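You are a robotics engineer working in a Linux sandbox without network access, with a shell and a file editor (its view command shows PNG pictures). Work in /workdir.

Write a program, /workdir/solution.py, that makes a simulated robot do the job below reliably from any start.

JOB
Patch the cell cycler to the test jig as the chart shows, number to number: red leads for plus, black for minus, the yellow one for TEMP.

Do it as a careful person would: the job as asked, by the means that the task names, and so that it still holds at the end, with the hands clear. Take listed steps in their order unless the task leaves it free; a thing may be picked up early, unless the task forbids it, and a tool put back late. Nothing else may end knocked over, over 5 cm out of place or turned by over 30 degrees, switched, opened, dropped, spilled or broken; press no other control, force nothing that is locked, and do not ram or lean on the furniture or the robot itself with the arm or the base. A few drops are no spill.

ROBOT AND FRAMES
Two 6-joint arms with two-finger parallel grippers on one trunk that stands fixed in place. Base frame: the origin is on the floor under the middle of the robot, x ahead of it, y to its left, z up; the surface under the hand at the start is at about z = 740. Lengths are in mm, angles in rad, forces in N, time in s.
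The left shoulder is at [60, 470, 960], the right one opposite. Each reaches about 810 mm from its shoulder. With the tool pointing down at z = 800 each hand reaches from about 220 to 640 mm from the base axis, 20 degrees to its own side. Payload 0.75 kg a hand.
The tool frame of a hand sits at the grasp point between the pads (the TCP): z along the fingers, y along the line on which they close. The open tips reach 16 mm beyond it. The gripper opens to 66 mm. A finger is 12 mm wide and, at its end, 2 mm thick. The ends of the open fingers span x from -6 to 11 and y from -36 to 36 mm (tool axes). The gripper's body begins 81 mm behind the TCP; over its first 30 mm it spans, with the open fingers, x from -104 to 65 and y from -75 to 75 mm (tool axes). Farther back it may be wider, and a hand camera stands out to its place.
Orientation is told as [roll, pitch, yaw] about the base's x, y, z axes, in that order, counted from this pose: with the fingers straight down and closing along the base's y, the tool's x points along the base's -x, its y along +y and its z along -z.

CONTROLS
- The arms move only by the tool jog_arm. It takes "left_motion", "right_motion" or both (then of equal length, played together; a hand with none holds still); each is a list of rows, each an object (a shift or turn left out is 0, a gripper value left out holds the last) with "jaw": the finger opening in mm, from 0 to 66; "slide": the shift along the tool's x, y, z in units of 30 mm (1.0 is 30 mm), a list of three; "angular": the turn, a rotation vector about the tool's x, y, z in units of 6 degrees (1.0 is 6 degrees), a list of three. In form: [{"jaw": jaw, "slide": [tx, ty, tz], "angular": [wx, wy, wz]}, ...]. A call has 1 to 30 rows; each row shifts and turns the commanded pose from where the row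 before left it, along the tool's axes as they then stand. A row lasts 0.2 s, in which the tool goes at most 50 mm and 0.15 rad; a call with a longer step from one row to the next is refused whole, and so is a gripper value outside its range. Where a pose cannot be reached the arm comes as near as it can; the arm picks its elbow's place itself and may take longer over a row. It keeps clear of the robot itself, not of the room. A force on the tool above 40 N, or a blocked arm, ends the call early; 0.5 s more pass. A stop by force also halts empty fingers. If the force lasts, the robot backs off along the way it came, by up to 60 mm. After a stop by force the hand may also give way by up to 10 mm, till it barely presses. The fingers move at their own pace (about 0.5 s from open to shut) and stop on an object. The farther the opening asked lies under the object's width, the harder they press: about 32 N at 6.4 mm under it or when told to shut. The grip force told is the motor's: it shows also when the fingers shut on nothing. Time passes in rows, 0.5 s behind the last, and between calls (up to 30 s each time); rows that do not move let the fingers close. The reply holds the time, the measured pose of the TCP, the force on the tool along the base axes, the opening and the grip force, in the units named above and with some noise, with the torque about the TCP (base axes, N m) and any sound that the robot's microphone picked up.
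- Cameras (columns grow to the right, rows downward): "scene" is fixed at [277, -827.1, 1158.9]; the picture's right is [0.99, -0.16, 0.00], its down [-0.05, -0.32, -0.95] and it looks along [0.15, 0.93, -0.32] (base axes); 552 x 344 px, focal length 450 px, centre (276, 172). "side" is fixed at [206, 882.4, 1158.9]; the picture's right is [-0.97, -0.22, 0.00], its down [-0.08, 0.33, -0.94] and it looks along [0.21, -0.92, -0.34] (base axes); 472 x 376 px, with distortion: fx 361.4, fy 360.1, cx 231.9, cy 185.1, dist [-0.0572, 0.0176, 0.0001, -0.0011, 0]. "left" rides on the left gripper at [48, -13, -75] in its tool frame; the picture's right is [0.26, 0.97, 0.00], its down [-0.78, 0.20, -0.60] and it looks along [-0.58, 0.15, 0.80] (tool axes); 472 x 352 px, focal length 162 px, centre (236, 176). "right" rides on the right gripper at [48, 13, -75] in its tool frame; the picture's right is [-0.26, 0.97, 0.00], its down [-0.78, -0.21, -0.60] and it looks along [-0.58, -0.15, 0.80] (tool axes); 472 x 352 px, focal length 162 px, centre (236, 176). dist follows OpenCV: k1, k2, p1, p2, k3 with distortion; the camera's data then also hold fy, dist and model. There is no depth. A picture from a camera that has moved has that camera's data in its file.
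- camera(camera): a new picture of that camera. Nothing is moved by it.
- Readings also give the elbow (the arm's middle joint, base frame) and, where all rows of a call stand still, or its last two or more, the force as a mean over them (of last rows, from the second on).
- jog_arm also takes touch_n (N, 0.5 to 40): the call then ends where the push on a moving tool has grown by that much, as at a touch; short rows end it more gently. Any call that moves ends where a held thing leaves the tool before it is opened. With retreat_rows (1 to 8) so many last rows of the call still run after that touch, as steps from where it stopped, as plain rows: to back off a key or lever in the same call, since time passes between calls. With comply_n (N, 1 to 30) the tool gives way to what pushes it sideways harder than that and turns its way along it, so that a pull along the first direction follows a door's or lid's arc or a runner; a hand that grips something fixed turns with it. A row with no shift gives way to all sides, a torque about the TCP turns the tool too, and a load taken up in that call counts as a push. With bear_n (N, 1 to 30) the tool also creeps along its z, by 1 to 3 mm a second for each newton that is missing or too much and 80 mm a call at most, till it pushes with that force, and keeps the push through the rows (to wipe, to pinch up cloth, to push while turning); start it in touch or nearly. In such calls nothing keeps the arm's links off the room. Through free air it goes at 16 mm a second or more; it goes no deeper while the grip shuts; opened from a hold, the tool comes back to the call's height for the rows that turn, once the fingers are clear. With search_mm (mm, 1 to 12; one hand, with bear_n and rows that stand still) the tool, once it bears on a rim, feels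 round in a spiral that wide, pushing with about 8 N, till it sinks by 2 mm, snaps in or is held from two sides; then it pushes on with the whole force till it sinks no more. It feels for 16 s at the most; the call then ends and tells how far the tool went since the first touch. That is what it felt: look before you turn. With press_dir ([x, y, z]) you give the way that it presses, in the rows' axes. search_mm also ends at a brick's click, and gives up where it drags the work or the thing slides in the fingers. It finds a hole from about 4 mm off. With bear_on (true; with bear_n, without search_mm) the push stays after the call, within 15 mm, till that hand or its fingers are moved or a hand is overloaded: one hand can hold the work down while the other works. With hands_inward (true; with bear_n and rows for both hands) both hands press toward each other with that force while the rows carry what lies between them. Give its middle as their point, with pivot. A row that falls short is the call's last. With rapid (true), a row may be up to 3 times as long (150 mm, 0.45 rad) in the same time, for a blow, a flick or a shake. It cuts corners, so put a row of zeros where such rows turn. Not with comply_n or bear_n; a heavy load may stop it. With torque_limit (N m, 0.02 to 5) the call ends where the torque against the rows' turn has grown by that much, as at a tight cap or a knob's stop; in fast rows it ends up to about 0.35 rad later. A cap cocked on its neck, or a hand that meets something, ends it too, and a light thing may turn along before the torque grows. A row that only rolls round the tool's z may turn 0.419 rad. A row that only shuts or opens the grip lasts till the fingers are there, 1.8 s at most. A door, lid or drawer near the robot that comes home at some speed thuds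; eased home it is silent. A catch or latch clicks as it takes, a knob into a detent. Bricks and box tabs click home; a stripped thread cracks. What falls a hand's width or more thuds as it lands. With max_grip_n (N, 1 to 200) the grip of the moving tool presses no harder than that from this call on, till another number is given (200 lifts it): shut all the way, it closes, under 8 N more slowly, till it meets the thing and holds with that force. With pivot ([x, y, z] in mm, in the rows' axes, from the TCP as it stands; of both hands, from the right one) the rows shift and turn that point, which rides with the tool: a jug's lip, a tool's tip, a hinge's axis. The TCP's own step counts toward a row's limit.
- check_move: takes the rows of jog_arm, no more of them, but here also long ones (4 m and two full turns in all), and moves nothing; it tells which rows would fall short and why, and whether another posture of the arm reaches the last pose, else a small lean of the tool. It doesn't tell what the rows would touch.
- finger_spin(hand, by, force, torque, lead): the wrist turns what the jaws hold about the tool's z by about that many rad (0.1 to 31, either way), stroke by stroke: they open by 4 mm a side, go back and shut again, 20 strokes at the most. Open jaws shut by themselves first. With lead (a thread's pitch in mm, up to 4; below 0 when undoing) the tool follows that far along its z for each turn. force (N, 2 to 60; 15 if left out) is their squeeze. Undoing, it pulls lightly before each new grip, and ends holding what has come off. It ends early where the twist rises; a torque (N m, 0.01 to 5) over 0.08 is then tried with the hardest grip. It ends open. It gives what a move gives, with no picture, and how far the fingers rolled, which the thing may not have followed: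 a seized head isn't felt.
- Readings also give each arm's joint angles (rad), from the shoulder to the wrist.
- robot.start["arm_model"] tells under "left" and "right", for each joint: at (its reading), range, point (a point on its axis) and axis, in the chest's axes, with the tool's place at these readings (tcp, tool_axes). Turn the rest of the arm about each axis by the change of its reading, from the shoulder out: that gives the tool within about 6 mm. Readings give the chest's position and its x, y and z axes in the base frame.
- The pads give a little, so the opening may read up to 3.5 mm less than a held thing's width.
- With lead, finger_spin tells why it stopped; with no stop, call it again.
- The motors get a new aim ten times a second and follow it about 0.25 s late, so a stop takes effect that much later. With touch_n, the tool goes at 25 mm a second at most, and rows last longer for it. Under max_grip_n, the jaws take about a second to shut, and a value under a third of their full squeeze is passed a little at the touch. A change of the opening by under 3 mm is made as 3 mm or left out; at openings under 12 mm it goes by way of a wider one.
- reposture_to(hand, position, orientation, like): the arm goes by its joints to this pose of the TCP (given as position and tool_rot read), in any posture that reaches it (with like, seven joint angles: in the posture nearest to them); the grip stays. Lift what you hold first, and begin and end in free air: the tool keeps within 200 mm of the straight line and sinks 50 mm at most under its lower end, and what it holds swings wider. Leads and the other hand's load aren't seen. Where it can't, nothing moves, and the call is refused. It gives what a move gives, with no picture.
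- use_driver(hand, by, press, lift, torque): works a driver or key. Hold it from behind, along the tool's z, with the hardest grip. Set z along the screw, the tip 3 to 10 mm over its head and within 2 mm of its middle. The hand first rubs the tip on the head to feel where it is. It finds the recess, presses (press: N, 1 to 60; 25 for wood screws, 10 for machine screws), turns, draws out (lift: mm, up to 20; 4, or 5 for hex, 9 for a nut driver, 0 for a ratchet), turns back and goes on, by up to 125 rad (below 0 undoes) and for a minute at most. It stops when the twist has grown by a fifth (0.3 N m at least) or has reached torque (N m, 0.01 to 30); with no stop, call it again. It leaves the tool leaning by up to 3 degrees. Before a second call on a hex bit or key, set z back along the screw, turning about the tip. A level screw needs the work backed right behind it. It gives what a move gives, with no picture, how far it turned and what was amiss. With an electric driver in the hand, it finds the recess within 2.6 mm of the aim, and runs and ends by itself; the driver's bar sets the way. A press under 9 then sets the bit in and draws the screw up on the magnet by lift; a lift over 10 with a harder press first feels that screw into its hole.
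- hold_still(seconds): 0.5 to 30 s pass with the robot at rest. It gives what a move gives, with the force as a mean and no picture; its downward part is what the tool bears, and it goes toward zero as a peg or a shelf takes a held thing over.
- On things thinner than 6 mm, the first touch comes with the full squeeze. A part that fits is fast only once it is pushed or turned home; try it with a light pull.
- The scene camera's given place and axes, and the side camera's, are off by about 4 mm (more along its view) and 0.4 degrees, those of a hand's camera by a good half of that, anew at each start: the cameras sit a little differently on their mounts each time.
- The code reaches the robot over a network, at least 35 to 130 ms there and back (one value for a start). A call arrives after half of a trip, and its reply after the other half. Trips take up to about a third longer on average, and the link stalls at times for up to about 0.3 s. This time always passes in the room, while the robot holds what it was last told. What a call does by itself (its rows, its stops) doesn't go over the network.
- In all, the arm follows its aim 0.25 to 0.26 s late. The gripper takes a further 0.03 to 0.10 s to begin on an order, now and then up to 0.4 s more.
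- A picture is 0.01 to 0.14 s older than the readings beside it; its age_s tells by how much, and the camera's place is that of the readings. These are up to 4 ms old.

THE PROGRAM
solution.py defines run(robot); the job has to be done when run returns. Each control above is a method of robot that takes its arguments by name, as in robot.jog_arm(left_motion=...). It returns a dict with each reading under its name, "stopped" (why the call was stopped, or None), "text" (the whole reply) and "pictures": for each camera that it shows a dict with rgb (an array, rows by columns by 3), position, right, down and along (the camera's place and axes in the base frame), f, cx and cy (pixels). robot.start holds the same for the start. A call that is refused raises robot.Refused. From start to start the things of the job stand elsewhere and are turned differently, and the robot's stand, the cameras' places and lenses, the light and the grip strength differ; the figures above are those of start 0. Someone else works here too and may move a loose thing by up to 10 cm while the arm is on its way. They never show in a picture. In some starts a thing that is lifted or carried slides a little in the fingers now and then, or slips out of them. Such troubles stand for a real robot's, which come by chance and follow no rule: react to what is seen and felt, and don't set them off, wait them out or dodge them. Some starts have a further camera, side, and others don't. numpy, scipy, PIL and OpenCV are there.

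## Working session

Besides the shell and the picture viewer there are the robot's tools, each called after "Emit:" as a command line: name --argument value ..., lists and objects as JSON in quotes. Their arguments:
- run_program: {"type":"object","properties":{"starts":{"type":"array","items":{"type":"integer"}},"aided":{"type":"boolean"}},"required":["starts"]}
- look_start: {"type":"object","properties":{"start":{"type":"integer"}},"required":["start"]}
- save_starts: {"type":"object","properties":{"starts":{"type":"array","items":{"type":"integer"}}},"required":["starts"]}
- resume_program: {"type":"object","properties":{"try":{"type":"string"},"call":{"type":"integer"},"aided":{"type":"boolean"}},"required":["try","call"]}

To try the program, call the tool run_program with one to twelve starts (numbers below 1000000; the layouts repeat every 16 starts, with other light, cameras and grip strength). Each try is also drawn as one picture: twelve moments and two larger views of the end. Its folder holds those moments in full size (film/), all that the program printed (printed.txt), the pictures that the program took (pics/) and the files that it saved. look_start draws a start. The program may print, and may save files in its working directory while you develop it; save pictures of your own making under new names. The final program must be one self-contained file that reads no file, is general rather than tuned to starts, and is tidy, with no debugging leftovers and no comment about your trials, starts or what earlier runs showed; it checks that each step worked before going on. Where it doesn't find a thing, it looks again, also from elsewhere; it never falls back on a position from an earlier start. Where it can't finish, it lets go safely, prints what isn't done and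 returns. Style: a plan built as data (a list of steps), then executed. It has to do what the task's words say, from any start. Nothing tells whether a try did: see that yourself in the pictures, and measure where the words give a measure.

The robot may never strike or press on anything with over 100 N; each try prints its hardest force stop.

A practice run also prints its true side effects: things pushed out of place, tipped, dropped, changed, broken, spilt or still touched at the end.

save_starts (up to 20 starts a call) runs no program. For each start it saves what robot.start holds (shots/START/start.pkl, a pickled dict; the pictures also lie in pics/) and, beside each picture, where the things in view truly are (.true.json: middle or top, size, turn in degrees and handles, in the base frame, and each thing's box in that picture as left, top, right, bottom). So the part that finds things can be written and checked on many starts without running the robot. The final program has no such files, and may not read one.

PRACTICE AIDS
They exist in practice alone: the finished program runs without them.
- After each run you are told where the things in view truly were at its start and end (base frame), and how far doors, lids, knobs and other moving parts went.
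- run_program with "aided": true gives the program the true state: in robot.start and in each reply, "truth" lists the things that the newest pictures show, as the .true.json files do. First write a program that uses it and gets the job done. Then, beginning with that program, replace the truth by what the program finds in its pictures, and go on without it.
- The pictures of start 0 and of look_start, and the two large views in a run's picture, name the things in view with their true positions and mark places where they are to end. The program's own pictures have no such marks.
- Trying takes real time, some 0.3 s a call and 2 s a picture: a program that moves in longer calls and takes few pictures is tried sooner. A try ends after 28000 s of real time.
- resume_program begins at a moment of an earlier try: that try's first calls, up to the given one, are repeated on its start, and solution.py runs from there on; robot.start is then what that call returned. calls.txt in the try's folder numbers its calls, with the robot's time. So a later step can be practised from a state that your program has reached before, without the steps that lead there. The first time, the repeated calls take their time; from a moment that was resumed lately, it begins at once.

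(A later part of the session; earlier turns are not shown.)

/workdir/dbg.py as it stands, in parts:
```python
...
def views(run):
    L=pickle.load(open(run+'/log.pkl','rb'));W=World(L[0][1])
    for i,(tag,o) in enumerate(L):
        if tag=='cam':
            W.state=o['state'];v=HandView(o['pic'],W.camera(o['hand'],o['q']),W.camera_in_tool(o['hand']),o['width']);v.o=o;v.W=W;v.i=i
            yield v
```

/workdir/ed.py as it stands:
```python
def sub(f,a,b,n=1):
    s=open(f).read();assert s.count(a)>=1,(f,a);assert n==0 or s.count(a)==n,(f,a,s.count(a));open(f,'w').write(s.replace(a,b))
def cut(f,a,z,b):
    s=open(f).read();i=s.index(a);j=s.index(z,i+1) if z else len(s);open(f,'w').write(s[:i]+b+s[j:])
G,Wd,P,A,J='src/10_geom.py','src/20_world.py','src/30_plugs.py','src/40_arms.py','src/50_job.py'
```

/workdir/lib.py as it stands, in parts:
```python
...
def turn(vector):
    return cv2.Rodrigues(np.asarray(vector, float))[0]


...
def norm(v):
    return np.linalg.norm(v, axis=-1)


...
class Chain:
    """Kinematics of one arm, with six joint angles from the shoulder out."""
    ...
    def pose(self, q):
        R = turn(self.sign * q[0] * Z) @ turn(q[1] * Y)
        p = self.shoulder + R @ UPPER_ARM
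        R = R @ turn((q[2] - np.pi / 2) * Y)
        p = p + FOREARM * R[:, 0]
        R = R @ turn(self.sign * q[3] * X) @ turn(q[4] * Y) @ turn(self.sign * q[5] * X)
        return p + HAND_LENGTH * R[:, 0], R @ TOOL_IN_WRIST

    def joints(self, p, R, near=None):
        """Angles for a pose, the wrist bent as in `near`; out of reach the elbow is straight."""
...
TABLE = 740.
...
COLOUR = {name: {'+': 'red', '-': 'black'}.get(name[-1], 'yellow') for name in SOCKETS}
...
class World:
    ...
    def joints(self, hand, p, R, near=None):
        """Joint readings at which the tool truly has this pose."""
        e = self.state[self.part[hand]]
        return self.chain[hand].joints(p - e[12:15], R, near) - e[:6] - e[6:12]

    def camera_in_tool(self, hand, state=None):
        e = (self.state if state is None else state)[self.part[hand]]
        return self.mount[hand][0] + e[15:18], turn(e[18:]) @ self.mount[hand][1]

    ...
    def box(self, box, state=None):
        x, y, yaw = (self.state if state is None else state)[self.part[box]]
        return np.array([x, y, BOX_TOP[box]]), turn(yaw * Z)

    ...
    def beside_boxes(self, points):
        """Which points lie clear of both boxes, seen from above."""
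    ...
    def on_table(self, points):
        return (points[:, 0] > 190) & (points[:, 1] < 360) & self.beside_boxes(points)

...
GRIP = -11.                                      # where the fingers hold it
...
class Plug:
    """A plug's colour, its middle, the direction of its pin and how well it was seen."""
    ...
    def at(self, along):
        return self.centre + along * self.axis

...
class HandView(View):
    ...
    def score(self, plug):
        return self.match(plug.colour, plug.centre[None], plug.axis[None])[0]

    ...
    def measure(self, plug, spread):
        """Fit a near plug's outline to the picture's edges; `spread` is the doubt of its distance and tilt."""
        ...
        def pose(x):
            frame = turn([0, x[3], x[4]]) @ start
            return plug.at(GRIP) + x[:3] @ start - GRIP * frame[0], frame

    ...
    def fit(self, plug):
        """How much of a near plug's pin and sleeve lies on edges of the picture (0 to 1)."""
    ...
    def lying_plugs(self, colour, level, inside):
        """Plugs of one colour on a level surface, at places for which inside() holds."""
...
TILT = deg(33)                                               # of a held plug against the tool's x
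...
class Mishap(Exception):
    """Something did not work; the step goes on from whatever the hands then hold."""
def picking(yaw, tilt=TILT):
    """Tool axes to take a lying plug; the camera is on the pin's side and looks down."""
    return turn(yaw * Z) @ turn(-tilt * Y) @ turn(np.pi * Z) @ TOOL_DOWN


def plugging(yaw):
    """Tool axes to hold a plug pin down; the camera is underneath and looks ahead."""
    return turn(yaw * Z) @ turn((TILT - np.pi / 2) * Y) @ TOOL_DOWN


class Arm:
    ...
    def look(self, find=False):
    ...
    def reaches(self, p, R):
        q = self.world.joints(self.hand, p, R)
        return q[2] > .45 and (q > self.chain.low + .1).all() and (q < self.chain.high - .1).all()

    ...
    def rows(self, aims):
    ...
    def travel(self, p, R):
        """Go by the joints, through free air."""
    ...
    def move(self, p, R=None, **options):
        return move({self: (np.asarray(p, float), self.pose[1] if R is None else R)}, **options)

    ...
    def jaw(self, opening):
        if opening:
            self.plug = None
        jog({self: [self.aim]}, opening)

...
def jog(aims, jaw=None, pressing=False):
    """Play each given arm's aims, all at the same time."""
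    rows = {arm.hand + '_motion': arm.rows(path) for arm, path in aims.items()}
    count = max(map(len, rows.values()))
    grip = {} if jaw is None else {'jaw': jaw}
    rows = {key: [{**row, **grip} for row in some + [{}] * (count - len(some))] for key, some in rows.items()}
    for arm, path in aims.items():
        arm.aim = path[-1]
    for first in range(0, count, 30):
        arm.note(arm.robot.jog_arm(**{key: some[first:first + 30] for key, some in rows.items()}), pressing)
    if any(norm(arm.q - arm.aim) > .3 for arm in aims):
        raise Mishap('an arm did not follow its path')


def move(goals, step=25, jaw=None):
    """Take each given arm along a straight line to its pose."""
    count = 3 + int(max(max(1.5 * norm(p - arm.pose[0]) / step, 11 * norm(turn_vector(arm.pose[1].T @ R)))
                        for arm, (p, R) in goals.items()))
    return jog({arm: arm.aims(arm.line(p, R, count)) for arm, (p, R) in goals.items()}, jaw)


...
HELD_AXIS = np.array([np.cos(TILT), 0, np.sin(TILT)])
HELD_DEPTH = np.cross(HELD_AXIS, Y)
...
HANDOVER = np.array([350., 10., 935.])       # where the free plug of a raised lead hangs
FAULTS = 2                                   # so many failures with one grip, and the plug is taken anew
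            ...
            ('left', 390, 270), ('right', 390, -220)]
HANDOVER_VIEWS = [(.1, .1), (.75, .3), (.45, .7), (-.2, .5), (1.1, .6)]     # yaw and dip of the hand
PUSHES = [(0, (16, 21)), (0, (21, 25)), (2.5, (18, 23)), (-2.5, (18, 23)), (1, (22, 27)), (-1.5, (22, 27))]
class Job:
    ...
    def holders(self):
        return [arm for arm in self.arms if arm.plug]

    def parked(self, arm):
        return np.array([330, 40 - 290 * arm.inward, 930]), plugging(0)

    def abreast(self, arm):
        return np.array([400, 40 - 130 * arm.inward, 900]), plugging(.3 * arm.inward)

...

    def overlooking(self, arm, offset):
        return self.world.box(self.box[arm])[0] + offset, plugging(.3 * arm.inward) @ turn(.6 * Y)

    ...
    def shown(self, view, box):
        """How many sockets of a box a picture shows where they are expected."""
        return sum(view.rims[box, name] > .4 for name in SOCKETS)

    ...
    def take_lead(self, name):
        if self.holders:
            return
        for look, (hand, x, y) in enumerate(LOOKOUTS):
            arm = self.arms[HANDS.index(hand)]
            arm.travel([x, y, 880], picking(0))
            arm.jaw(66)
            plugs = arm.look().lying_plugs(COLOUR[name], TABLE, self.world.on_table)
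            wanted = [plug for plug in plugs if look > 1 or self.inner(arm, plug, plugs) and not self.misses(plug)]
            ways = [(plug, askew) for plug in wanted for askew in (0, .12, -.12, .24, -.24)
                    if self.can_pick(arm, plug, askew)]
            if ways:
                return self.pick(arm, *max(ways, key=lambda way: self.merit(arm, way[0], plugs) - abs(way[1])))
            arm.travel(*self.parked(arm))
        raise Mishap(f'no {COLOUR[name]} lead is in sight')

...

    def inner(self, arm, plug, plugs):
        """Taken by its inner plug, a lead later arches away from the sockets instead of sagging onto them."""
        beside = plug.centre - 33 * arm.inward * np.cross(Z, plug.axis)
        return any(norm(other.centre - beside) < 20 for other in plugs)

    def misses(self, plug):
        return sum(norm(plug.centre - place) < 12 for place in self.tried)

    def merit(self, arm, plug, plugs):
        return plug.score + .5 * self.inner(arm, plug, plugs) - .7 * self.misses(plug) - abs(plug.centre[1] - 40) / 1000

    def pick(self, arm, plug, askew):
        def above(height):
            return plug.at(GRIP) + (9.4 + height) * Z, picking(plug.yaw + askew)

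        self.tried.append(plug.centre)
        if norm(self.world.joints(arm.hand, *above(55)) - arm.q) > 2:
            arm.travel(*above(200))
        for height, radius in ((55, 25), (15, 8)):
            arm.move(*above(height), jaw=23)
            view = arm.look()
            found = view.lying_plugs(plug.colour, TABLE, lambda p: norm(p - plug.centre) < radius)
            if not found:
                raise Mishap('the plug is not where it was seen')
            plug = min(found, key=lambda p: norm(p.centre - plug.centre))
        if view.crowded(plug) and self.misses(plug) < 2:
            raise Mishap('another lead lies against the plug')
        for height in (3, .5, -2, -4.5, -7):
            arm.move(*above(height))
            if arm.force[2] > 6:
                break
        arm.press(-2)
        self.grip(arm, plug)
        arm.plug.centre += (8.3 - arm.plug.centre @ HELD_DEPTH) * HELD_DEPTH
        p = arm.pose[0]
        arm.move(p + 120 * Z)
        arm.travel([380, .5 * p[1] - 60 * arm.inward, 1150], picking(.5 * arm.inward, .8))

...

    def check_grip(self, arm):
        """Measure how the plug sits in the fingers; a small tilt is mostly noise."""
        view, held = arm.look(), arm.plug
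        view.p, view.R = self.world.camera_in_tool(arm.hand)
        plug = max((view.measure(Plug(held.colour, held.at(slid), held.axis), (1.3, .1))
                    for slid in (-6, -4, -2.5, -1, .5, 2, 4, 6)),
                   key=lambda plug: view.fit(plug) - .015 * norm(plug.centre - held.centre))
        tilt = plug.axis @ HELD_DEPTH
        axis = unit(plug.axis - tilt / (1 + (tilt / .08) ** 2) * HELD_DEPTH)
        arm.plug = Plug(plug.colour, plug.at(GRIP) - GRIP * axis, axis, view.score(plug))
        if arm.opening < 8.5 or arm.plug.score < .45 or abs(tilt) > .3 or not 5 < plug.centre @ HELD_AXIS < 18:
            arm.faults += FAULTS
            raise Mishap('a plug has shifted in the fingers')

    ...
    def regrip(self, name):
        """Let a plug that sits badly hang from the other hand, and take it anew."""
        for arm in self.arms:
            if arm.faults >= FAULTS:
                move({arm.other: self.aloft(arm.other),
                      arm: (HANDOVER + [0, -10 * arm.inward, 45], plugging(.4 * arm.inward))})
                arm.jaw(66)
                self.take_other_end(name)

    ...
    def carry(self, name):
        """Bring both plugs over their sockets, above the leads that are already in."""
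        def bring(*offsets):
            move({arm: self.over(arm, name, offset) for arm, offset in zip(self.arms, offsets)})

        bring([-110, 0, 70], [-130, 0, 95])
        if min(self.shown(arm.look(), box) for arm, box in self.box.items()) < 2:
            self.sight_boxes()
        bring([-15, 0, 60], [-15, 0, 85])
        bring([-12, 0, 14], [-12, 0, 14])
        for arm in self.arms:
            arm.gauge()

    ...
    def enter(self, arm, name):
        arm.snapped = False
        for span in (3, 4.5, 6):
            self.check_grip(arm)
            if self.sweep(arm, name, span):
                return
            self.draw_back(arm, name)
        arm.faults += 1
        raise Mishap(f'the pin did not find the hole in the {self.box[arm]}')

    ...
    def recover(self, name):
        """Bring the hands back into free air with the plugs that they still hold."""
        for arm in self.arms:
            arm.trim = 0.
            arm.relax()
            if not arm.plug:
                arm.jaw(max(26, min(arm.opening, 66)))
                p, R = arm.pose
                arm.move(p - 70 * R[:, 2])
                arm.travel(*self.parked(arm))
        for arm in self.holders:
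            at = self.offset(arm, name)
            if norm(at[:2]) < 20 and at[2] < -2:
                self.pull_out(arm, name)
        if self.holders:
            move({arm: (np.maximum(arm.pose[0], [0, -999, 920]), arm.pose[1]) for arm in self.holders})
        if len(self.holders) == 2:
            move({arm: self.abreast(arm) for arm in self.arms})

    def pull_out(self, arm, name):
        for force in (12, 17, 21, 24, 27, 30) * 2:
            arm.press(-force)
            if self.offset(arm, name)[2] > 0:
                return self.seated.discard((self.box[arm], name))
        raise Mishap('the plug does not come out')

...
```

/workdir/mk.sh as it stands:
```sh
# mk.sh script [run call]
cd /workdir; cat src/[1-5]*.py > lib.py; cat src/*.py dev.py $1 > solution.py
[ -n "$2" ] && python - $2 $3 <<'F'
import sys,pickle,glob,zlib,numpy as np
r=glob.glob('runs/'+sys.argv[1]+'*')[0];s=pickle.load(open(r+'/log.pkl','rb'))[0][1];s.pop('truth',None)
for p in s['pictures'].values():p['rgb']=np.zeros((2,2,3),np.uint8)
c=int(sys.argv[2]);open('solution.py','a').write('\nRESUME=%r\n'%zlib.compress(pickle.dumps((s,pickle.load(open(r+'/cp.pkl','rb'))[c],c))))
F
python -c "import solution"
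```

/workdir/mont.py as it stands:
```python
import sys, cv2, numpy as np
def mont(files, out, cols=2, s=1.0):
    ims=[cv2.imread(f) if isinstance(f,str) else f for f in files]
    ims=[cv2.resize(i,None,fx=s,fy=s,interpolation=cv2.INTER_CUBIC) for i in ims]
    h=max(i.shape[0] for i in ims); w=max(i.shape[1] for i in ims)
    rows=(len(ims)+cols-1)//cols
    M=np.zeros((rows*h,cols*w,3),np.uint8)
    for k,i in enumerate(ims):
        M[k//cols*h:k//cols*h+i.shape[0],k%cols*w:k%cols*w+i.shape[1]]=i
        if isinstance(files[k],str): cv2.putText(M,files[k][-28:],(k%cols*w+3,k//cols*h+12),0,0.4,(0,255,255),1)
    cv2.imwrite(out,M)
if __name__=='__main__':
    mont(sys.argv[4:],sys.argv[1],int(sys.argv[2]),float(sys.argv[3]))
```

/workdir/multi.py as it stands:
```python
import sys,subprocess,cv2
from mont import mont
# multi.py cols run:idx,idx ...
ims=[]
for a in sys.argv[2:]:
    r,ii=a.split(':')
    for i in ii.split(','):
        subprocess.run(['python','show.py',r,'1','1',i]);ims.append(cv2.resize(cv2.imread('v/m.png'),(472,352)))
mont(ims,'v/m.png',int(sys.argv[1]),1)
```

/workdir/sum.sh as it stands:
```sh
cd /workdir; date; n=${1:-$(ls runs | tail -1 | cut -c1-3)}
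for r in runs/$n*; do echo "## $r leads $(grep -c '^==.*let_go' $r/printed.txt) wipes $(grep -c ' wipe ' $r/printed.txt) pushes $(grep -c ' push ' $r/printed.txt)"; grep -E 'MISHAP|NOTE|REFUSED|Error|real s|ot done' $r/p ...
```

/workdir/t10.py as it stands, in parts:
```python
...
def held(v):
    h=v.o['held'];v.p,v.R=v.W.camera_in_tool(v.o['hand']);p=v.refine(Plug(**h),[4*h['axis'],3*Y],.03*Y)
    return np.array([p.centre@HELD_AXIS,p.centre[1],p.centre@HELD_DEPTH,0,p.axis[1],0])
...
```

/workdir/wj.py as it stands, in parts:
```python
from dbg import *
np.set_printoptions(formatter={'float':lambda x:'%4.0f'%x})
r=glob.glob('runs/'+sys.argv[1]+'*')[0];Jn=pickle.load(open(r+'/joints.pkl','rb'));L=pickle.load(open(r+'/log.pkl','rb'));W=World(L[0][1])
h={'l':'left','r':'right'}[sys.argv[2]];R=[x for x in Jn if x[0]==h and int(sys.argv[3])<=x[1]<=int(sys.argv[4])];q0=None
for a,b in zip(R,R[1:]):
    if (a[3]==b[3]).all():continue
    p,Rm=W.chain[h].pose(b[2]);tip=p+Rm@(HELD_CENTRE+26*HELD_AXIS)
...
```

```bash
cd /workdir && sh sum.sh 033 30
```

```text
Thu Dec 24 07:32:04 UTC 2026
## runs/033_start2 leads 4 wipes 9 pushes 8
  NOTE 37 jog_arm None ['heard: thud']
MISHAP 1+ 39 40 1+: a plug slipped from the fingers
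MISHAP 3+ 225 226 3+: a plug has shifted in the fingers
MISHAP 3+ 230 231 3+: a plug slipped from the fingers
MISHAP 4+ 305 306 4+: the fingers missed the plug
MISHAP 4+ 336 337 4+: another lead lies against the plug
  NOTE 378 jog_arm None ['heard: thud, thud']
  NOTE 452 jog_arm None ['left hand out of reach, : row 11 (row 11: joint 6 at its end (1 is at the shoulder); short by 16.0 mm and 0.087 rad)']
MISHAP TEMP 460 461 TEMP: the fingers missed the plug
MISHAP TEMP 489 490 TEMP: the plug is not where it was seen
MISHAP TEMP 518 519 TEMP: the plug is not where it was seen
MISHAP TEMP 565 566 TEMP: no yellow lead is in sight
  NOTE 596 jog_arm None ['left hand out of reach, : row 14 (row 14: joint 6 at its end (1 is at the shoulder); short by 18.0 mm and 0.122 rad)']
  NOTE 600 jog_arm None ['left hand out of reach, : row 2 (row 2: joint 6 at its end (1 is at the shoulder); short by 10.0 mm and 0.035 rad)']
  NOTE 603 jog_arm None ['left hand out of reach, : row 3 (row 3: joint 6 at its end (1 is at the shoulder); short by 12.0 mm and 0.07 rad)']
  NOTE 606 jog_arm None ['left hand out of reach, : row 3 (row 3: joint 6 at its end (1 is at the shoulder); short by 5.0 mm and 0.087 rad)']
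  NOTE 609 jog_arm None ['left hand out of reach, : row 3 (row 3: joint 6 at its end (1 is at the shoulder); short by 5.0 mm and 0.07 rad)']
  NOTE 613 jog_arm stopped in row 1 (left hand): the force on the tool passed its limit at 40 N (the readings are from after the stop) []
MISHAP TEMP 615 616 TEMP: stopped in row 1 (left hand): the force on the tool passed its limit at 40 N (the readings are from after the stop)
  NOTE 645 jog_arm None ['left hand out of reach, : row 14 (row 14: joint 6 at its end (1 is at the shoulder); short by 13.0 mm and 0.122 rad)']
MISHAP TEMP 649 650 TEMP: the plug is not where it was seen
  NOTE 681 jog_arm None ['left hand out of reach, : row 7 (row 7: joint 6 at its end (1 is at the shoulder); short by 5.0 mm and 0.087 rad)']
  NOTE 684 jog_arm None ['left hand out of reach, : row 1 (row 1: joint 6 at its end (1 is at the shoulder); short by 2.0 mm and 0.052 rad)']
  NOTE 688 jog_arm None ['left hand out of reach, : row 6 (row 6: joint 6 at its end (1 is at the shoulder); short by 2.0 mm and 0.052 rad)']
  NOTE 692 jog_arm None ['left hand out of reach, : row 3 (row 3: joint 6 at its end (1 is at the shoulder); short by 10.0 mm and 0.07 rad)']
  NOTE 696 jog_arm None ['left hand out of reach, : row 3 (row 3: joint 6 at its end (1 is at the shoulder); short by 10.0 mm and 0.087 rad)']
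  NOTE 700 jog_arm None ['left hand out of reach, : row 7 (row 7: joint 6 at its end (1 is at the shoulder); short by 2.0 mm and 0.07 rad)']
  NOTE 704 jog_arm None ['left hand out of reach, : row 2 (row 2: joint 6 at its end (1 is at the shoulder); short by 19.0 mm and 0.087 rad)']
MISHAP TEMP 709 710 TEMP: an arm did not follow its path
MISHAP TEMP 713 714 TEMP: an arm did not follow its path
## runs/033_start3 leads 9 wipes 19 pushes 18
  NOTE 39 jog_arm None ['heard: thud, thud']
MISHAP 1+ 41 42 1+: a plug slipped from the fingers
MISHAP 3+ 210 211 3+: a plug has shifted in the fingers
MISHAP 3+ 215 216 3+: a plug slipped from the fingers
MISHAP 4+ 272 273 4+: another lead lies against the plug
MISHAP 4+ 297 298 4+: another lead lies against the plug
MISHAP 4- 472 473 4-: a plug slipped from the fingers
MISHAP 3- 557 558 3-: hook
  NOTE 589 jog_arm None ['heard: thud']
  NOTE 747 jog_arm None ['heard: thud, thud']
MISHAP 1- 749 750 1-: a plug slipped from the fingers
real s 1883
## runs/033_start7 leads 8 wipes 17 pushes 16
  NOTE 38 jog_arm None ['heard: thud']
MISHAP 1+ 40 41 1+: a plug slipped from the fingers
MISHAP 3+ 225 226 3+: a plug has shifted in the fingers
MISHAP 4+ 297 298 4+: another lead lies against the plug
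MISHAP 4- 477 478 4-: a plug has shifted in the fingers
MISHAP 3- 563 564 3-: hook
  NOTE 594 jog_arm None ['heard: thud']
  NOTE 736 jog_arm None ["right hand out of reach, : row 12 (row 12: the arm would meet the robot's body; short by 4.0 mm and 0.035 rad)"]
MISHAP 1- 739 740 1-: the plug is not where it was seen
  NOTE 772 jog_arm None ["right hand out of reach, : row 12 (row 12: the arm would meet the robot's body; short by 6.0 mm and 0.052 rad)"]
MISHAP 1- 775 776 1-: the plug is not where it was seen
  NOTE 808 jog_arm None ["right hand out of reach, : row 12 (row 12: the arm would meet the robot's body; short by 7.0 mm and 0.07 rad)"]
MISHAP 1- 811 812 1-: the plug is not where it was seen
  NOTE 846 jog_arm None ["right hand out of reach, : row 8 (row 8: the arm would meet the robot's body; short by 15.0 mm and 0.0 rad)"]
  NOTE 850 jog_arm None ["right hand out of reach, : row 6 (row 6: the arm would meet the robot's body; short by 2.0 mm and 0.07 rad)"]
MISHAP 1- 854 855 1-: the plug is not where it was seen
  NOTE 887 jog_arm None ["right hand out of reach, : row 12 (row 12: the arm would meet the robot's body; short by 7.0 mm and 0.07 rad)"]
MISHAP 1- 890 891 1-: the plug is not where it was seen
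  NOTE 923 jog_arm None ["right hand out of reach, : row 12 (row 12: the arm would meet the robot's body; short by 7.0 mm and 0.07 rad)"]
MISHAP 1- 926 927 1-: the plug is not where it was seen
  NOTE 959 jog_arm None ["right hand out of reach, : row 12 (row 12: the arm would meet the robot's body; short by 6.0 mm and 0.052 rad)"]
MISHAP 1- 962 963 1-: the plug is not where it was seen
Not done: no plug in 1- of the cycler, 1- of the jig
real s 2099
## runs/033_start8 leads 9 wipes 19 pushes 18
MISHAP 1+ 30 31 1+: another lead lies against the plug
  NOTE 57 jog_arm None ['heard: thud']
MISHAP 1+ 59 60 1+: a plug slipped from the fingers
MISHAP 3+ 242 243 3+: a plug has shifted in the fingers
MISHAP 3+ 247 248 3+: a plug slipped from the fingers
MISHAP 4- 469 470 4-: a plug has shifted in the fingers
MISHAP 3- 564 565 3-: hook
  NOTE 596 jog_arm None ['heard: thud']
  NOTE 743 jog_arm None ['heard: thud']
MISHAP 1- 745 746 1-: a plug slipped from the fingers
real s 1855
```

```bash
cd /workdir && sed -n '/== 4+ take_lead/,/MISHAP TEMP 615/p' runs/033_start2/printed.txt | grep -v -E 'follow|settle|wipe|push|check|^$' | cut -c1-170; python - <<'EOF'
import pickle
d=pickle.load(open('shots/0/start.pkl','rb'));print(d['arm_model']['left']['range'],d['arm_model']['right']['range'])
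EOF
```

```text
== 4+ take_lead 281 282
  lying 285 [([372, 48, 746], -23, 0.69), ([373, 41, 746], 13, 0.62)]
  lying 291 [([371, 50, 746], -24, 0.75), ([372, 43, 746], 50, 0.63)]
  lying 297 [([373, 48, 746], -25, 0.96), ([359, 36, 746], -1, 0.8), ([364, 41, 746], 17, 0.58)]
  lying 299 [([373, 49, 746], -25, 1.13), ([360, 37, 746], -2, 0.87)]
  lying 301 [([373, 49, 746], -25, 1.16)]
MISHAP 4+ 305 306 4+: the fingers missed the plug
== 4+ recover 307 308
== 4+ take_lead 316 317
  lying 320 [([373, 48, 746], -21, 0.71), ([374, 40, 746], 20, 0.63)]
  lying 326 [([372, 50, 746], -20, 0.76), ([372, 43, 746], 48, 0.6)]
  lying 332 [([373, 48, 746], -20, 0.97), ([359, 35, 746], -3, 0.83)]
  lying 334 [([360, 36, 746], -3, 1.14), ([372, 45, 746], 6, 0.65)]
  lying 336 [([360, 36, 746], -4, 1.21)]
MISHAP 4+ 336 337 4+: another lead lies against the plug
== 4+ recover 338 339
== 4+ take_lead 347 348
  lying 351 [([372, 48, 746], -21, 0.72), ([373, 40, 746], 22, 0.64)]
  lying 357 [([372, 50, 746], -23, 0.77), ([372, 42, 746], 51, 0.61), ([367, 47, 746], -56, 0.59)]
  lying 363 [([372, 48, 746], -20, 0.97), ([359, 36, 746], -3, 0.83), ([358, 49, 746], 48, 0.6)]
  lying 365 [([360, 36, 746], -3, 1.17)]
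  lying 367 [([360, 36, 746], -4, 1.2)]
  grip left (array([ 9.7,  0. ,  9.9, -0. ,  0.5]), 1.2) 10.5
== 4+ take_other_end 375 376
  NOTE 378 jog_arm None ['heard: thud, thud']
  hang 379 [349.    7.8 942.4] [-7.6 -7. ] 1.22 [] 0.2
  grip right (array([11. ,  0. ,  3.9, -0. ,  0. ]), 1.33) 10.2
== 4+ regrip 387 388
== 4+ carry 387 388
  HOOK drop right
== 4+ plug_in 394 395
== 4+ let_go 418 419
== TEMP take_lead 421 422
  lying 425 [([442, 22, 746], -173, 1.14), ([390, 81, 746], 100, 1.07), ([482, 50, 746], 0, 0.64)]
  lying 431 [([443, 25, 746], -168, 1.21), ([390, 89, 746], 98, 1.13), ([397, 56, 746], -69, 0.62)]
  lying 437 [([391, 84, 746], 97, 1.2), ([443, 22, 746], -172, 1.09)]
  lying 443 [([441, 23, 746], -167, 1.17), ([390, 87, 746], 98, 1.14), ([397, 54, 746], -72, 0.66)]
  lying 449 [([441, 20, 746], -176, 0.92), ([441, 29, 746], -173, 0.7), ([483, 25, 746], -11, 0.77)]
  lying 451 [([470, 32, 746], -180, 0.62)]
  NOTE 452 jog_arm None ['left hand out of reach, approached as far as the arm can: row 11 (row 11: joint 6 at its end (1 is at the shoulder); short by 16.0 mm and 0.087 
  lying 456 [([465, 26, 746], 14, 0.61)]
MISHAP TEMP 460 461 TEMP: the fingers missed the plug
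== TEMP recover 462 463
== TEMP take_lead 471 472
  lying 475 [([399, 74, 746], 79, 1.12), ([441, 19, 746], -167, 0.94), ([490, 31, 746], 4, 0.76), ([455, 29, 746], -7, 0.68)]
  lying 481 [([441, 21, 746], -165, 1.2), ([400, 83, 746], 81, 1.07), ([397, 46, 746], -86, 0.59)]
  lying 487 [([401, 77, 746], 77, 1.21), ([443, 20, 746], -165, 1.15), ([487, 39, 746], -168, 0.68), ([479, 39, 746], -9, 0.66)]
  lying 489 []
MISHAP TEMP 489 490 TEMP: the plug is not where it was seen
== TEMP recover 491 492
== TEMP take_lead 500 501
  lying 504 [([399, 74, 746], 79, 1.12), ([441, 18, 746], -167, 0.94), ([491, 30, 746], 5, 0.84), ([439, 29, 746], -174, 0.68)]
  lying 510 [([441, 21, 746], -165, 1.21), ([400, 83, 746], 82, 1.07)]
  lying 516 [([401, 77, 746], 77, 1.2), ([442, 20, 746], -165, 1.15), ([488, 38, 746], -168, 0.67), ([474, 38, 746], -11, 0.63)]
  lying 518 []
MISHAP TEMP 518 519 TEMP: the plug is not where it was seen
== TEMP recover 520 521
== TEMP take_lead 529 530
  lying 533 [([399, 74, 746], 79, 1.13), ([441, 19, 746], -166, 0.93), ([491, 29, 746], 1, 0.81), ([439, 27, 746], -166, 0.69)]
  lying 539 [([441, 21, 746], -165, 1.21), ([400, 83, 746], 81, 1.08), ([397, 47, 746], -85, 0.59)]
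  lying 545 [([400, 77, 746], 77, 1.21), ([442, 20, 746], -164, 1.12), ([486, 39, 746], -166, 0.76)]
  lying 551 [([441, 20, 746], -165, 1.19), ([402, 83, 746], 80, 1.03)]
  lying 557 [([441, 19, 746], -165, 1.0), ([468, 22, 746], -143, 0.6)]
  lying 563 [([441, 22, 746], -165, 1.22), ([400, 85, 746], 85, 1.0)]
MISHAP TEMP 565 566 TEMP: no yellow lead is in sight
== TEMP recover 567 568
== TEMP take_lead 575 576
  lying 579 [([399, 74, 746], 79, 1.11), ([441, 19, 746], -167, 0.94), ([488, 30, 746], 6, 0.74), ([441, 28, 746], -179, 0.69)]
  lying 585 [([442, 21, 746], -165, 1.21), ([400, 83, 746], 81, 1.1)]
  lying 591 [([401, 76, 746], 76, 1.21), ([443, 20, 746], -164, 1.14), ([486, 38, 746], -167, 0.68), ([475, 39, 746], -11, 0.64)]
  lying 593 [([460, 23, 746], 4, 0.6)]
  lying 595 [([440, 21, 746], -165, 1.25)]
  NOTE 596 jog_arm None ['left hand out of reach, approached as far as the arm can: row 14 (row 14: joint 6 at its end (1 is at the shoulder); short by 18.0 mm and 0.122 
  NOTE 600 jog_arm None ['left hand out of reach, approached as far as the arm can: row 2 (row 2: joint 6 at its end (1 is at the shoulder); short by 10.0 mm and 0.035 ra
  NOTE 603 jog_arm None ['left hand out of reach, approached as far as the arm can: row 3 (row 3: joint 6 at its end (1 is at the shoulder); short by 12.0 mm and 0.07 rad
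  NOTE 606 jog_arm None ['left hand out of reach, approached as far as the arm can: row 3 (row 3: joint 6 at its end (1 is at the shoulder); short by 5.0 mm and 0.087 rad
  NOTE 609 jog_arm None ['left hand out of reach, approached as far as the arm can: row 3 (row 3: joint 6 at its end (1 is at the shoulder); short by 5.0 mm and 0.07 rad)
  NOTE 613 jog_arm stopped in row 1 (left hand): the force on the tool passed its limit at 40 N (the readings are from after the stop); the commanded pose is now the meas
MISHAP TEMP 615 616 TEMP: stopped in row 1 (left hand): the force on the tool passed its limit at 40 N (the readings are from after the stop); the commanded pose is now t
[[-3.05433, 3.05433], [-1.81514, 1.22173], [0.0, 0.0], [0.03491, 3.10669], [-3.05433, 3.05433], [-1.8326, 2.19911], [-3.05433, 3.05433]] [[-3.05433, 3.05433], [-1.81514, 1.22173], [0.0, 0.0], [0.03491, 3.10669], [-3.05433, 3.05433], [-1.8326, 2.19911], [-3.05433, 3.05433]]
```

```bash
cd /workdir && python multi.py 4 033_start2:299,334,425,437,451,489,591,593 033_start7:740 032_start15:447 033_start3:272,297; sed -n '/== 1- take_lead/,/MISHAP 1- 775/p' runs/033_start7/printed.txt | grep -v -E 'follow|settle|wipe|push|check|^$' | cut -c1-170 | head -14
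```

```text
== 1- take_lead 713 714
  lying 717 [([389, 123, 746], 156, 0.94)]
  lying 723 [([388, 125, 746], 153, 0.89), ([193, -92, 746], -80, 0.61)]
  lying 729 [([391, 123, 746], 155, 1.08)]
  lying 735 [([388, 125, 746], 153, 0.93), ([194, -93, 746], -79, 0.62)]
  NOTE 736 jog_arm None ["right hand out of reach, approached as far as the arm can: row 12 (row 12: the arm would meet the robot's body; short by 4.0 mm and 0.035 rad)"]
  lying 739 []
MISHAP 1- 739 740 1-: the plug is not where it was seen
== 1- recover 741 742
== 1- take_lead 749 750
  lying 753 [([390, 123, 746], 155, 0.94)]
  lying 759 [([388, 125, 746], 153, 0.9), ([194, -94, 746], -82, 0.66)]
  lying 765 [([391, 123, 746], 155, 1.05)]
  lying 771 [([194, -91, 746], -82, 0.63), ([388, 126, 746], 156, 0.95)]
```

View /workdir/v/m.png

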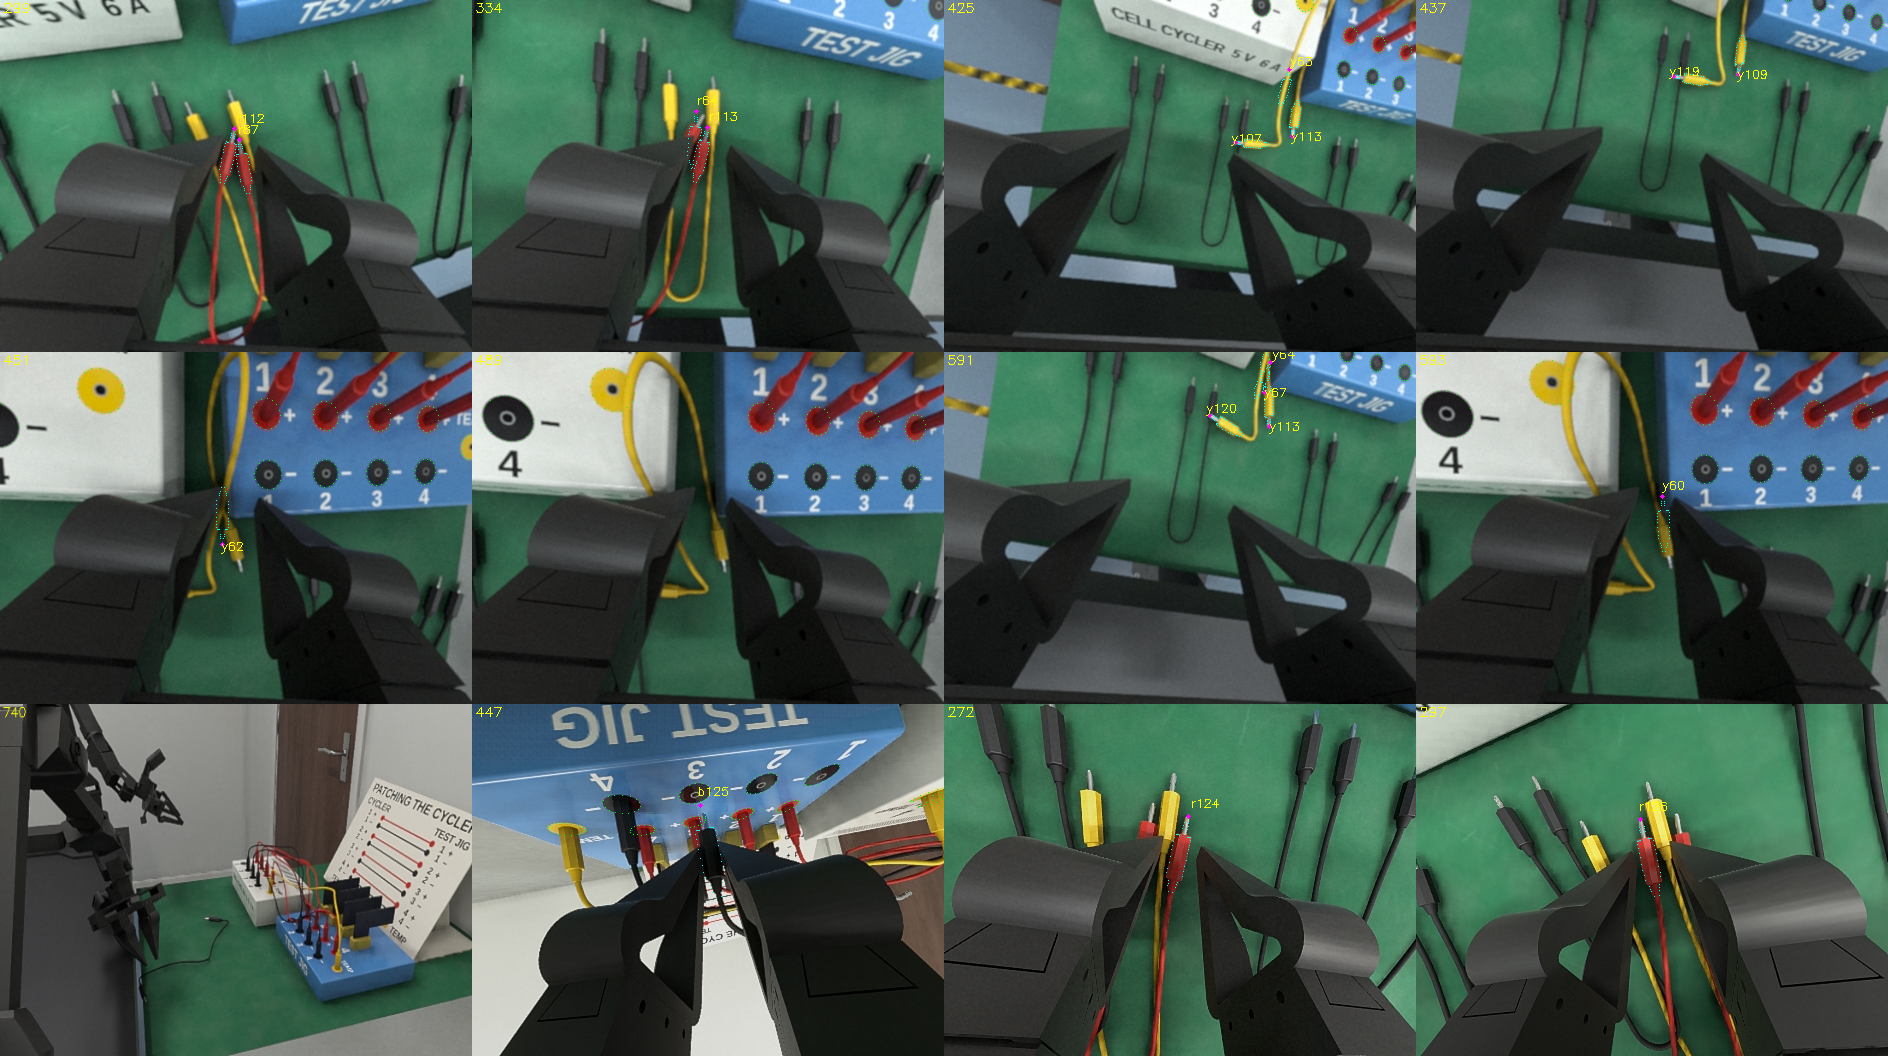

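```bash
cd /workdir && python wj.py 033_start2 l 703 722 | cut -c1-150; sed -n '/MISHAP TEMP 709/,$p' runs/033_start2/printed.txt | grep -v '^$' | cut -c1-150 | head -32; cat > t22.py <<'EOF'
from dbg import *
s=pickle.load(open('shots/0/start.pkl','rb'));c=Chain('left',s);i=-1
for n,p,R in (('way',[380,120,1150],picking(.5*i,.8)),('aloft',HANDOVER+[-10,-35*i,330],plugging(.5*i)),('mid',HANDOVER+[-5,-22*i,190],plugging(.45*i)),('hand',HANDOVER+[0,-10*i,45],plugging(.4*i)),('abreast',[400,170,900],plugging(.3*i)),('park',[330,330,930],plugging(0)),('look',[335,200,880],picking(0))):
    print(n,c.joints(np.array(p,float),R),c.joints(np.array(p,float),R@turn(np.pi*Z))[5])
EOF
python t22.py
```

```text
704 move q [   0    0    0    0    0    0] lag [ -76 -823 1563  595 -2078 3277] tip [   0    0    0] F [   1    0    0]
705 jog q [   0   -0    0  -82   -1   83] lag [   1   24    6  -81   -2   83] tip [  -1    1   -0] F [   0   -0   -2]
708 press q [  -1   -0   -0   64    1  -57] lag [  -0   30    8   65    3  -56] tip [  -1    4   -1] F [  -1   -1   -2]
712 g q [   0   -1   -6 -3074  -20 -3197] lag [   0   23    1  368   -3 -364] tip [  19   -2   26] F [   3    0   -2]
716 g q [  -1   -2   -5 -2858  -18 -3421] lag [  -0   24    8  258    1 -258] tip [  20   -2   29] F [   0    0   -0]
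720 g q [  -1   -2   -6 -2909  -19 -3370] lag [   0   24    5  -50   -2   51] tip [  22   -2   31] F [   0    0   -0]
722 move q [  -6 -229  204 -3126  -43 -3154] lag [   2   42    3   39    6  -37] tip [-476    9  512] F [   6   -1   -4]
MISHAP TEMP 709 710 TEMP: an arm did not follow its path
== TEMP recover 711 712
MISHAP TEMP 713 714 TEMP: an arm did not follow its path
== TEMP recover 715 716
MISHAP TEMP 717 718 TEMP: an arm did not follow its path
== TEMP recover 719 720
== TEMP put_down 727 728
== 4- take_lead 727 728
  lying 731 [([419, 133, 746], 3, 0.82), ([434, 230, 746], 1, 0.78), ([413, -99, 746], 5, 0.86), ([408, -66, 746], 5, 0.8), ([434, 262, 746], 7, 0.83)
  lying 733 [([422, 103, 746], 3, 0.76)]
  lying 735 [([422, 103, 746], 4, 0.92)]
  grip left (array([10.2,  0. , 10.5, -0. ,  0.3]), 0.92) 10.2
== 4- take_other_end 741 742
  hang 745 [351.    8.9 942.5] [3.6 3.2] 0.98 [] 0.2
  follow 749 [354.1   9.4 941.8] [ 3.2  0.5 -0.7] [4.  1.9] 1.26
  follow 751 [352.9   9.  941.6] [ 2.4  0.4 -0.9] [2.4 1.1] 1.25
  settle 752 [ 0.1 -1.3 -0.2]
  grip right (array([11.2,  0. ,  3.2, -0. , -3.4]), 1.25) 10.2
== 4- regrip 753 754
== 4- carry 753 754
== 4- plug_in 758 759
  HOOK drop right
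  check 761 left (array([ 9.3,  0.2,  9.5, -0.1, -0. ]), 0.81) 10.2 trim -2
  wipe l -2,-4,2/4 0,1,-10/4 0,0,-29/5 => [ 0.2 -0.1 -7.8] F7 OK trim -5
MISHAP 4- 768 769 a plug has shifted in the fingers
STOP
real s 1514
way [ 0.97 -0.06  1.54 -0.41  0.96 -2.56] 0.5807287217529817
aloft [ 1.2   0.12  1.03 -0.62  1.2   0.68] -2.4583046652769647
mid [ 1.22  0.1   1.53 -0.86  0.88  1.12] -2.024509357501462
hand [ 1.23  0.29  1.77 -1.24  0.72  1.68] -1.4609258167404937
abreast [ 0.95  0.2   2.26 -1.91  0.57  2.35] -0.7891885819153472
park [ 0.94 -0.27  2.7  -1.59  0.74  2.24] -0.8989301641098763
look [ 1.02  0.12  2.19 -0.83  0.68 -1.5 ] 1.6418932100541563
```

```bash
cd /workdir && grep -h -A2 '^== .* carry' runs/031*/printed.txt | grep rims | awk '{print $3,$NF}' | sort | uniq -c; echo; grep -h -B1 ' wipe ' runs/031*/printed.txt | grep rims | awk '{print $3,$NF}' | sort | uniq -c; python - <<'EOF'
from dbg import *
for v in views('runs/032_start15'):
    if v.i==447:
        v.p,v.R=v.W.camera_in_tool('right');held=Plug(**v.o['held']);v.W=None
        for s in (-6,-4,-2.5,-1,.5,2,4,6):
            p=v.measure(Plug(held.colour,held.at(s),held.axis),(1.3,.1));print(s,np.array([p.centre@HELD_AXIS,p.centre[1],p.centre@HELD_DEPTH,p.axis[1]*57,p.axis@HELD_DEPTH*57,v.fit(p),v.score(p)]))
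EOF
```

```text
      2 left 7
      1 left 8
     92 left 9
      8 right 7
     62 right 8
     24 right 9

      2 left 4
      5 left 5
     22 left 6
     28 left 7
     11 left 8
     38 left 9
     15 right 5
     17 right 6
     19 right 7
     33 right 8
     15 right 9
-6 [ 5.4   0.36  1.79  3.29 -3.28  0.2   0.47]
-4 [10.08  0.22  3.37  1.   17.2   0.4   0.59]
-2.5 [11.29  0.35  7.32  0.39 16.08  0.33  0.67]
-1 [11.35  0.34  7.51  0.41 16.05  0.33  0.67]
0.5 [13.11  0.58  3.68  1.51  1.22  0.31  0.38]
2 [13.15  0.57  3.68  1.48  1.38  0.3   0.38]
4 [16.04  0.59  0.43 -0.    5.18  0.16  0.29]
6 [15.88  0.66 -0.69  0.4   0.15  0.2   0.28]
```

```bash
cd /workdir && cat > e7.py <<'EOF'
from ed import *
sub(A,"""    if any(norm(arm.q - arm.aim) > .3 for arm in aims):
        raise Mishap('an arm did not follow its path')
""","""    if any(len(arm.rows([arm.q])) > 2 for arm in aims):
        raise Mishap('an arm did not follow its path')
""")
sub(Wd,"points[:, 0] > 190","points[:, 0] > 180")
cut(J,"    def abreast","    def overlooking","""    def pin_down(self, arm, yaw):
        return plugging(yaw * arm.inward) @ turn(np.pi * Z * (arm.plug.axis[0] < 0))

    def abreast(self, arm):
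        return np.array([400, 40 - 130 * arm.inward, 900]), self.pin_down(arm, .3)

    def aloft(self, arm):
        return HANDOVER + [-10, -35 * arm.inward, 330], self.pin_down(arm, .5)

""")
cut(J,"            wanted = [plug","    def inner","""            ways = [(self.merit(arm, plug, plugs) - cost, plug, askew, tilt) for plug in plugs
                    for askew, tilt, cost in PICKS if self.can_pick(arm, plug, askew, tilt)
                    and (look > 1 or tilt and self.inner(arm, plug, plugs) and not self.misses(plug))]
            if ways:
                return self.pick(arm, *max(ways, key=lambda way: way[0])[1:])
            arm.travel(*self.parked(arm))
        raise Mishap(f'no {COLOUR[name]} lead is in sight and reach')

    def can_pick(self, arm, plug, askew, tilt):
        under_hand = plug.centre + [[-60, 0, 0], [-130, 50, 0], [-130, -50, 0]] @ turn(plug.yaw * Z).T
        return (plug.centre[1] * arm.inward < 70 and np.cos(plug.yaw + askew) > -.1
                and (not tilt or plug.centre[0] > 280 and self.world.beside_boxes(under_hand).all())
                and all(arm.reaches(plug.at(GRIP) + z * Z, picking(plug.yaw + askew, tilt)) for z in (5, 130)))

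""")
sub(J,"""HANDOVER_VIEWS =""","""# Ways to take a lying plug: turn against it, tilt and cost. Held without tilt, it has to be taken anew.
PICKS = [(askew, TILT, abs(askew)) for askew in (0, .12, -.12, .24, -.24)] + [(0, 0, .2), (np.pi, 0, .2)]
HANDOVER_VIEWS =""")
sub(J,"def pick(self, arm, plug, askew):","def pick(self, arm, plug, askew, tilt):")
sub(J,"(9.4 + height) * Z, picking(plug.yaw + askew)","(11 - 2.8 * tilt + height) * Z, picking(plug.yaw + askew, tilt)")
sub(J,"""            found = view.lying_plugs(plug.colour, TABLE, lambda p: norm(p - plug.centre) < radius)
""","""            found = view.lying_plugs(plug.colour, TABLE, lambda p: norm(p - plug.centre) < radius)
            found = [other for other in found if other.axis @ plug.axis > .9]
""")
sub(J,"""        p = arm.pose[0]
        arm.move(p + 120 * Z)""","""        arm.faults = 0 if tilt else FAULTS
        p = arm.pose[0]
        arm.move(p + 120 * Z)""")
sub(J,"""plugging(.4 * arm.inward))})
                arm.jaw(66)
""","""self.pin_down(arm, .4))})
                self.withdraw(arm, 66)
""")
sub(J,"""                arm.jaw(max(26, min(arm.opening, 66)))
                p, R = arm.pose
                arm.move(p - 70 * R[:, 2])
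                arm.travel(*self.parked(arm))
""","""                self.withdraw(arm, max(26, min(arm.opening, 66)))
""")
sub(J,"""    def pull_out""","""    def withdraw(self, arm, opening):
        arm.jaw(opening)
        p, R = arm.pose
        arm.move(p - 70 * R[:, 2])
        arm.travel(*self.parked(arm))

    def pull_out""")
sub(J,"for arm, box in self.box.items()) < 2:","for arm, box in self.box.items()) < 7:")
sub(J,"""    def check_grip(self, arm):
        \"\"\"Measure how the plug sits in the fingers; a small tilt is mostly noise.\"\"\"
        view, held = arm.look(), arm.plug
""","""    def check_grip(self, arm, view):
        \"\"\"Measure how the plug sits in the fingers; a small tilt is mostly noise.\"\"\"
        held = arm.plug
""")
sub(J,"""            self.check_grip(arm)
""","""            view = arm.look()
            if self.shown(view, self.box[arm]) < 2:
                raise Mishap(f'the {self.box[arm]} is not where it was seen')
            self.check_grip(arm, view)
""")
EOF
python e7.py && cat > r2.py <<'EOF'
MAXFAIL=30
def _drop(j,k=0):
    a=j.holders[k];print('  HOOK drop',a.hand);a.jaw(66)
    raise Mishap('hook')
def _drop_all(j):
    jog({a:[a.aim] for a in j.arms},66)
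    for a in j.arms:a.plug=None
    print('  HOOK drop all');raise Mishap('hook')
def _shift(j):
    print('  HOOK shift');j.world.state[3:6]+=[0,46,0]
HOOKS={('take_other_end','4+'):_drop,('carry','3-'):_shift,('plug_in','3+'):_drop,('carry','TEMP'):_drop_all,
       ('plug_in','4-'):lambda j:_drop(j,1),('take_other_end','2-'):_drop,('take_other_end','1-'):_drop,('carry','1-'):_drop_all}
EOF
sh mk.sh r2.py
```

```text
(no output)
```

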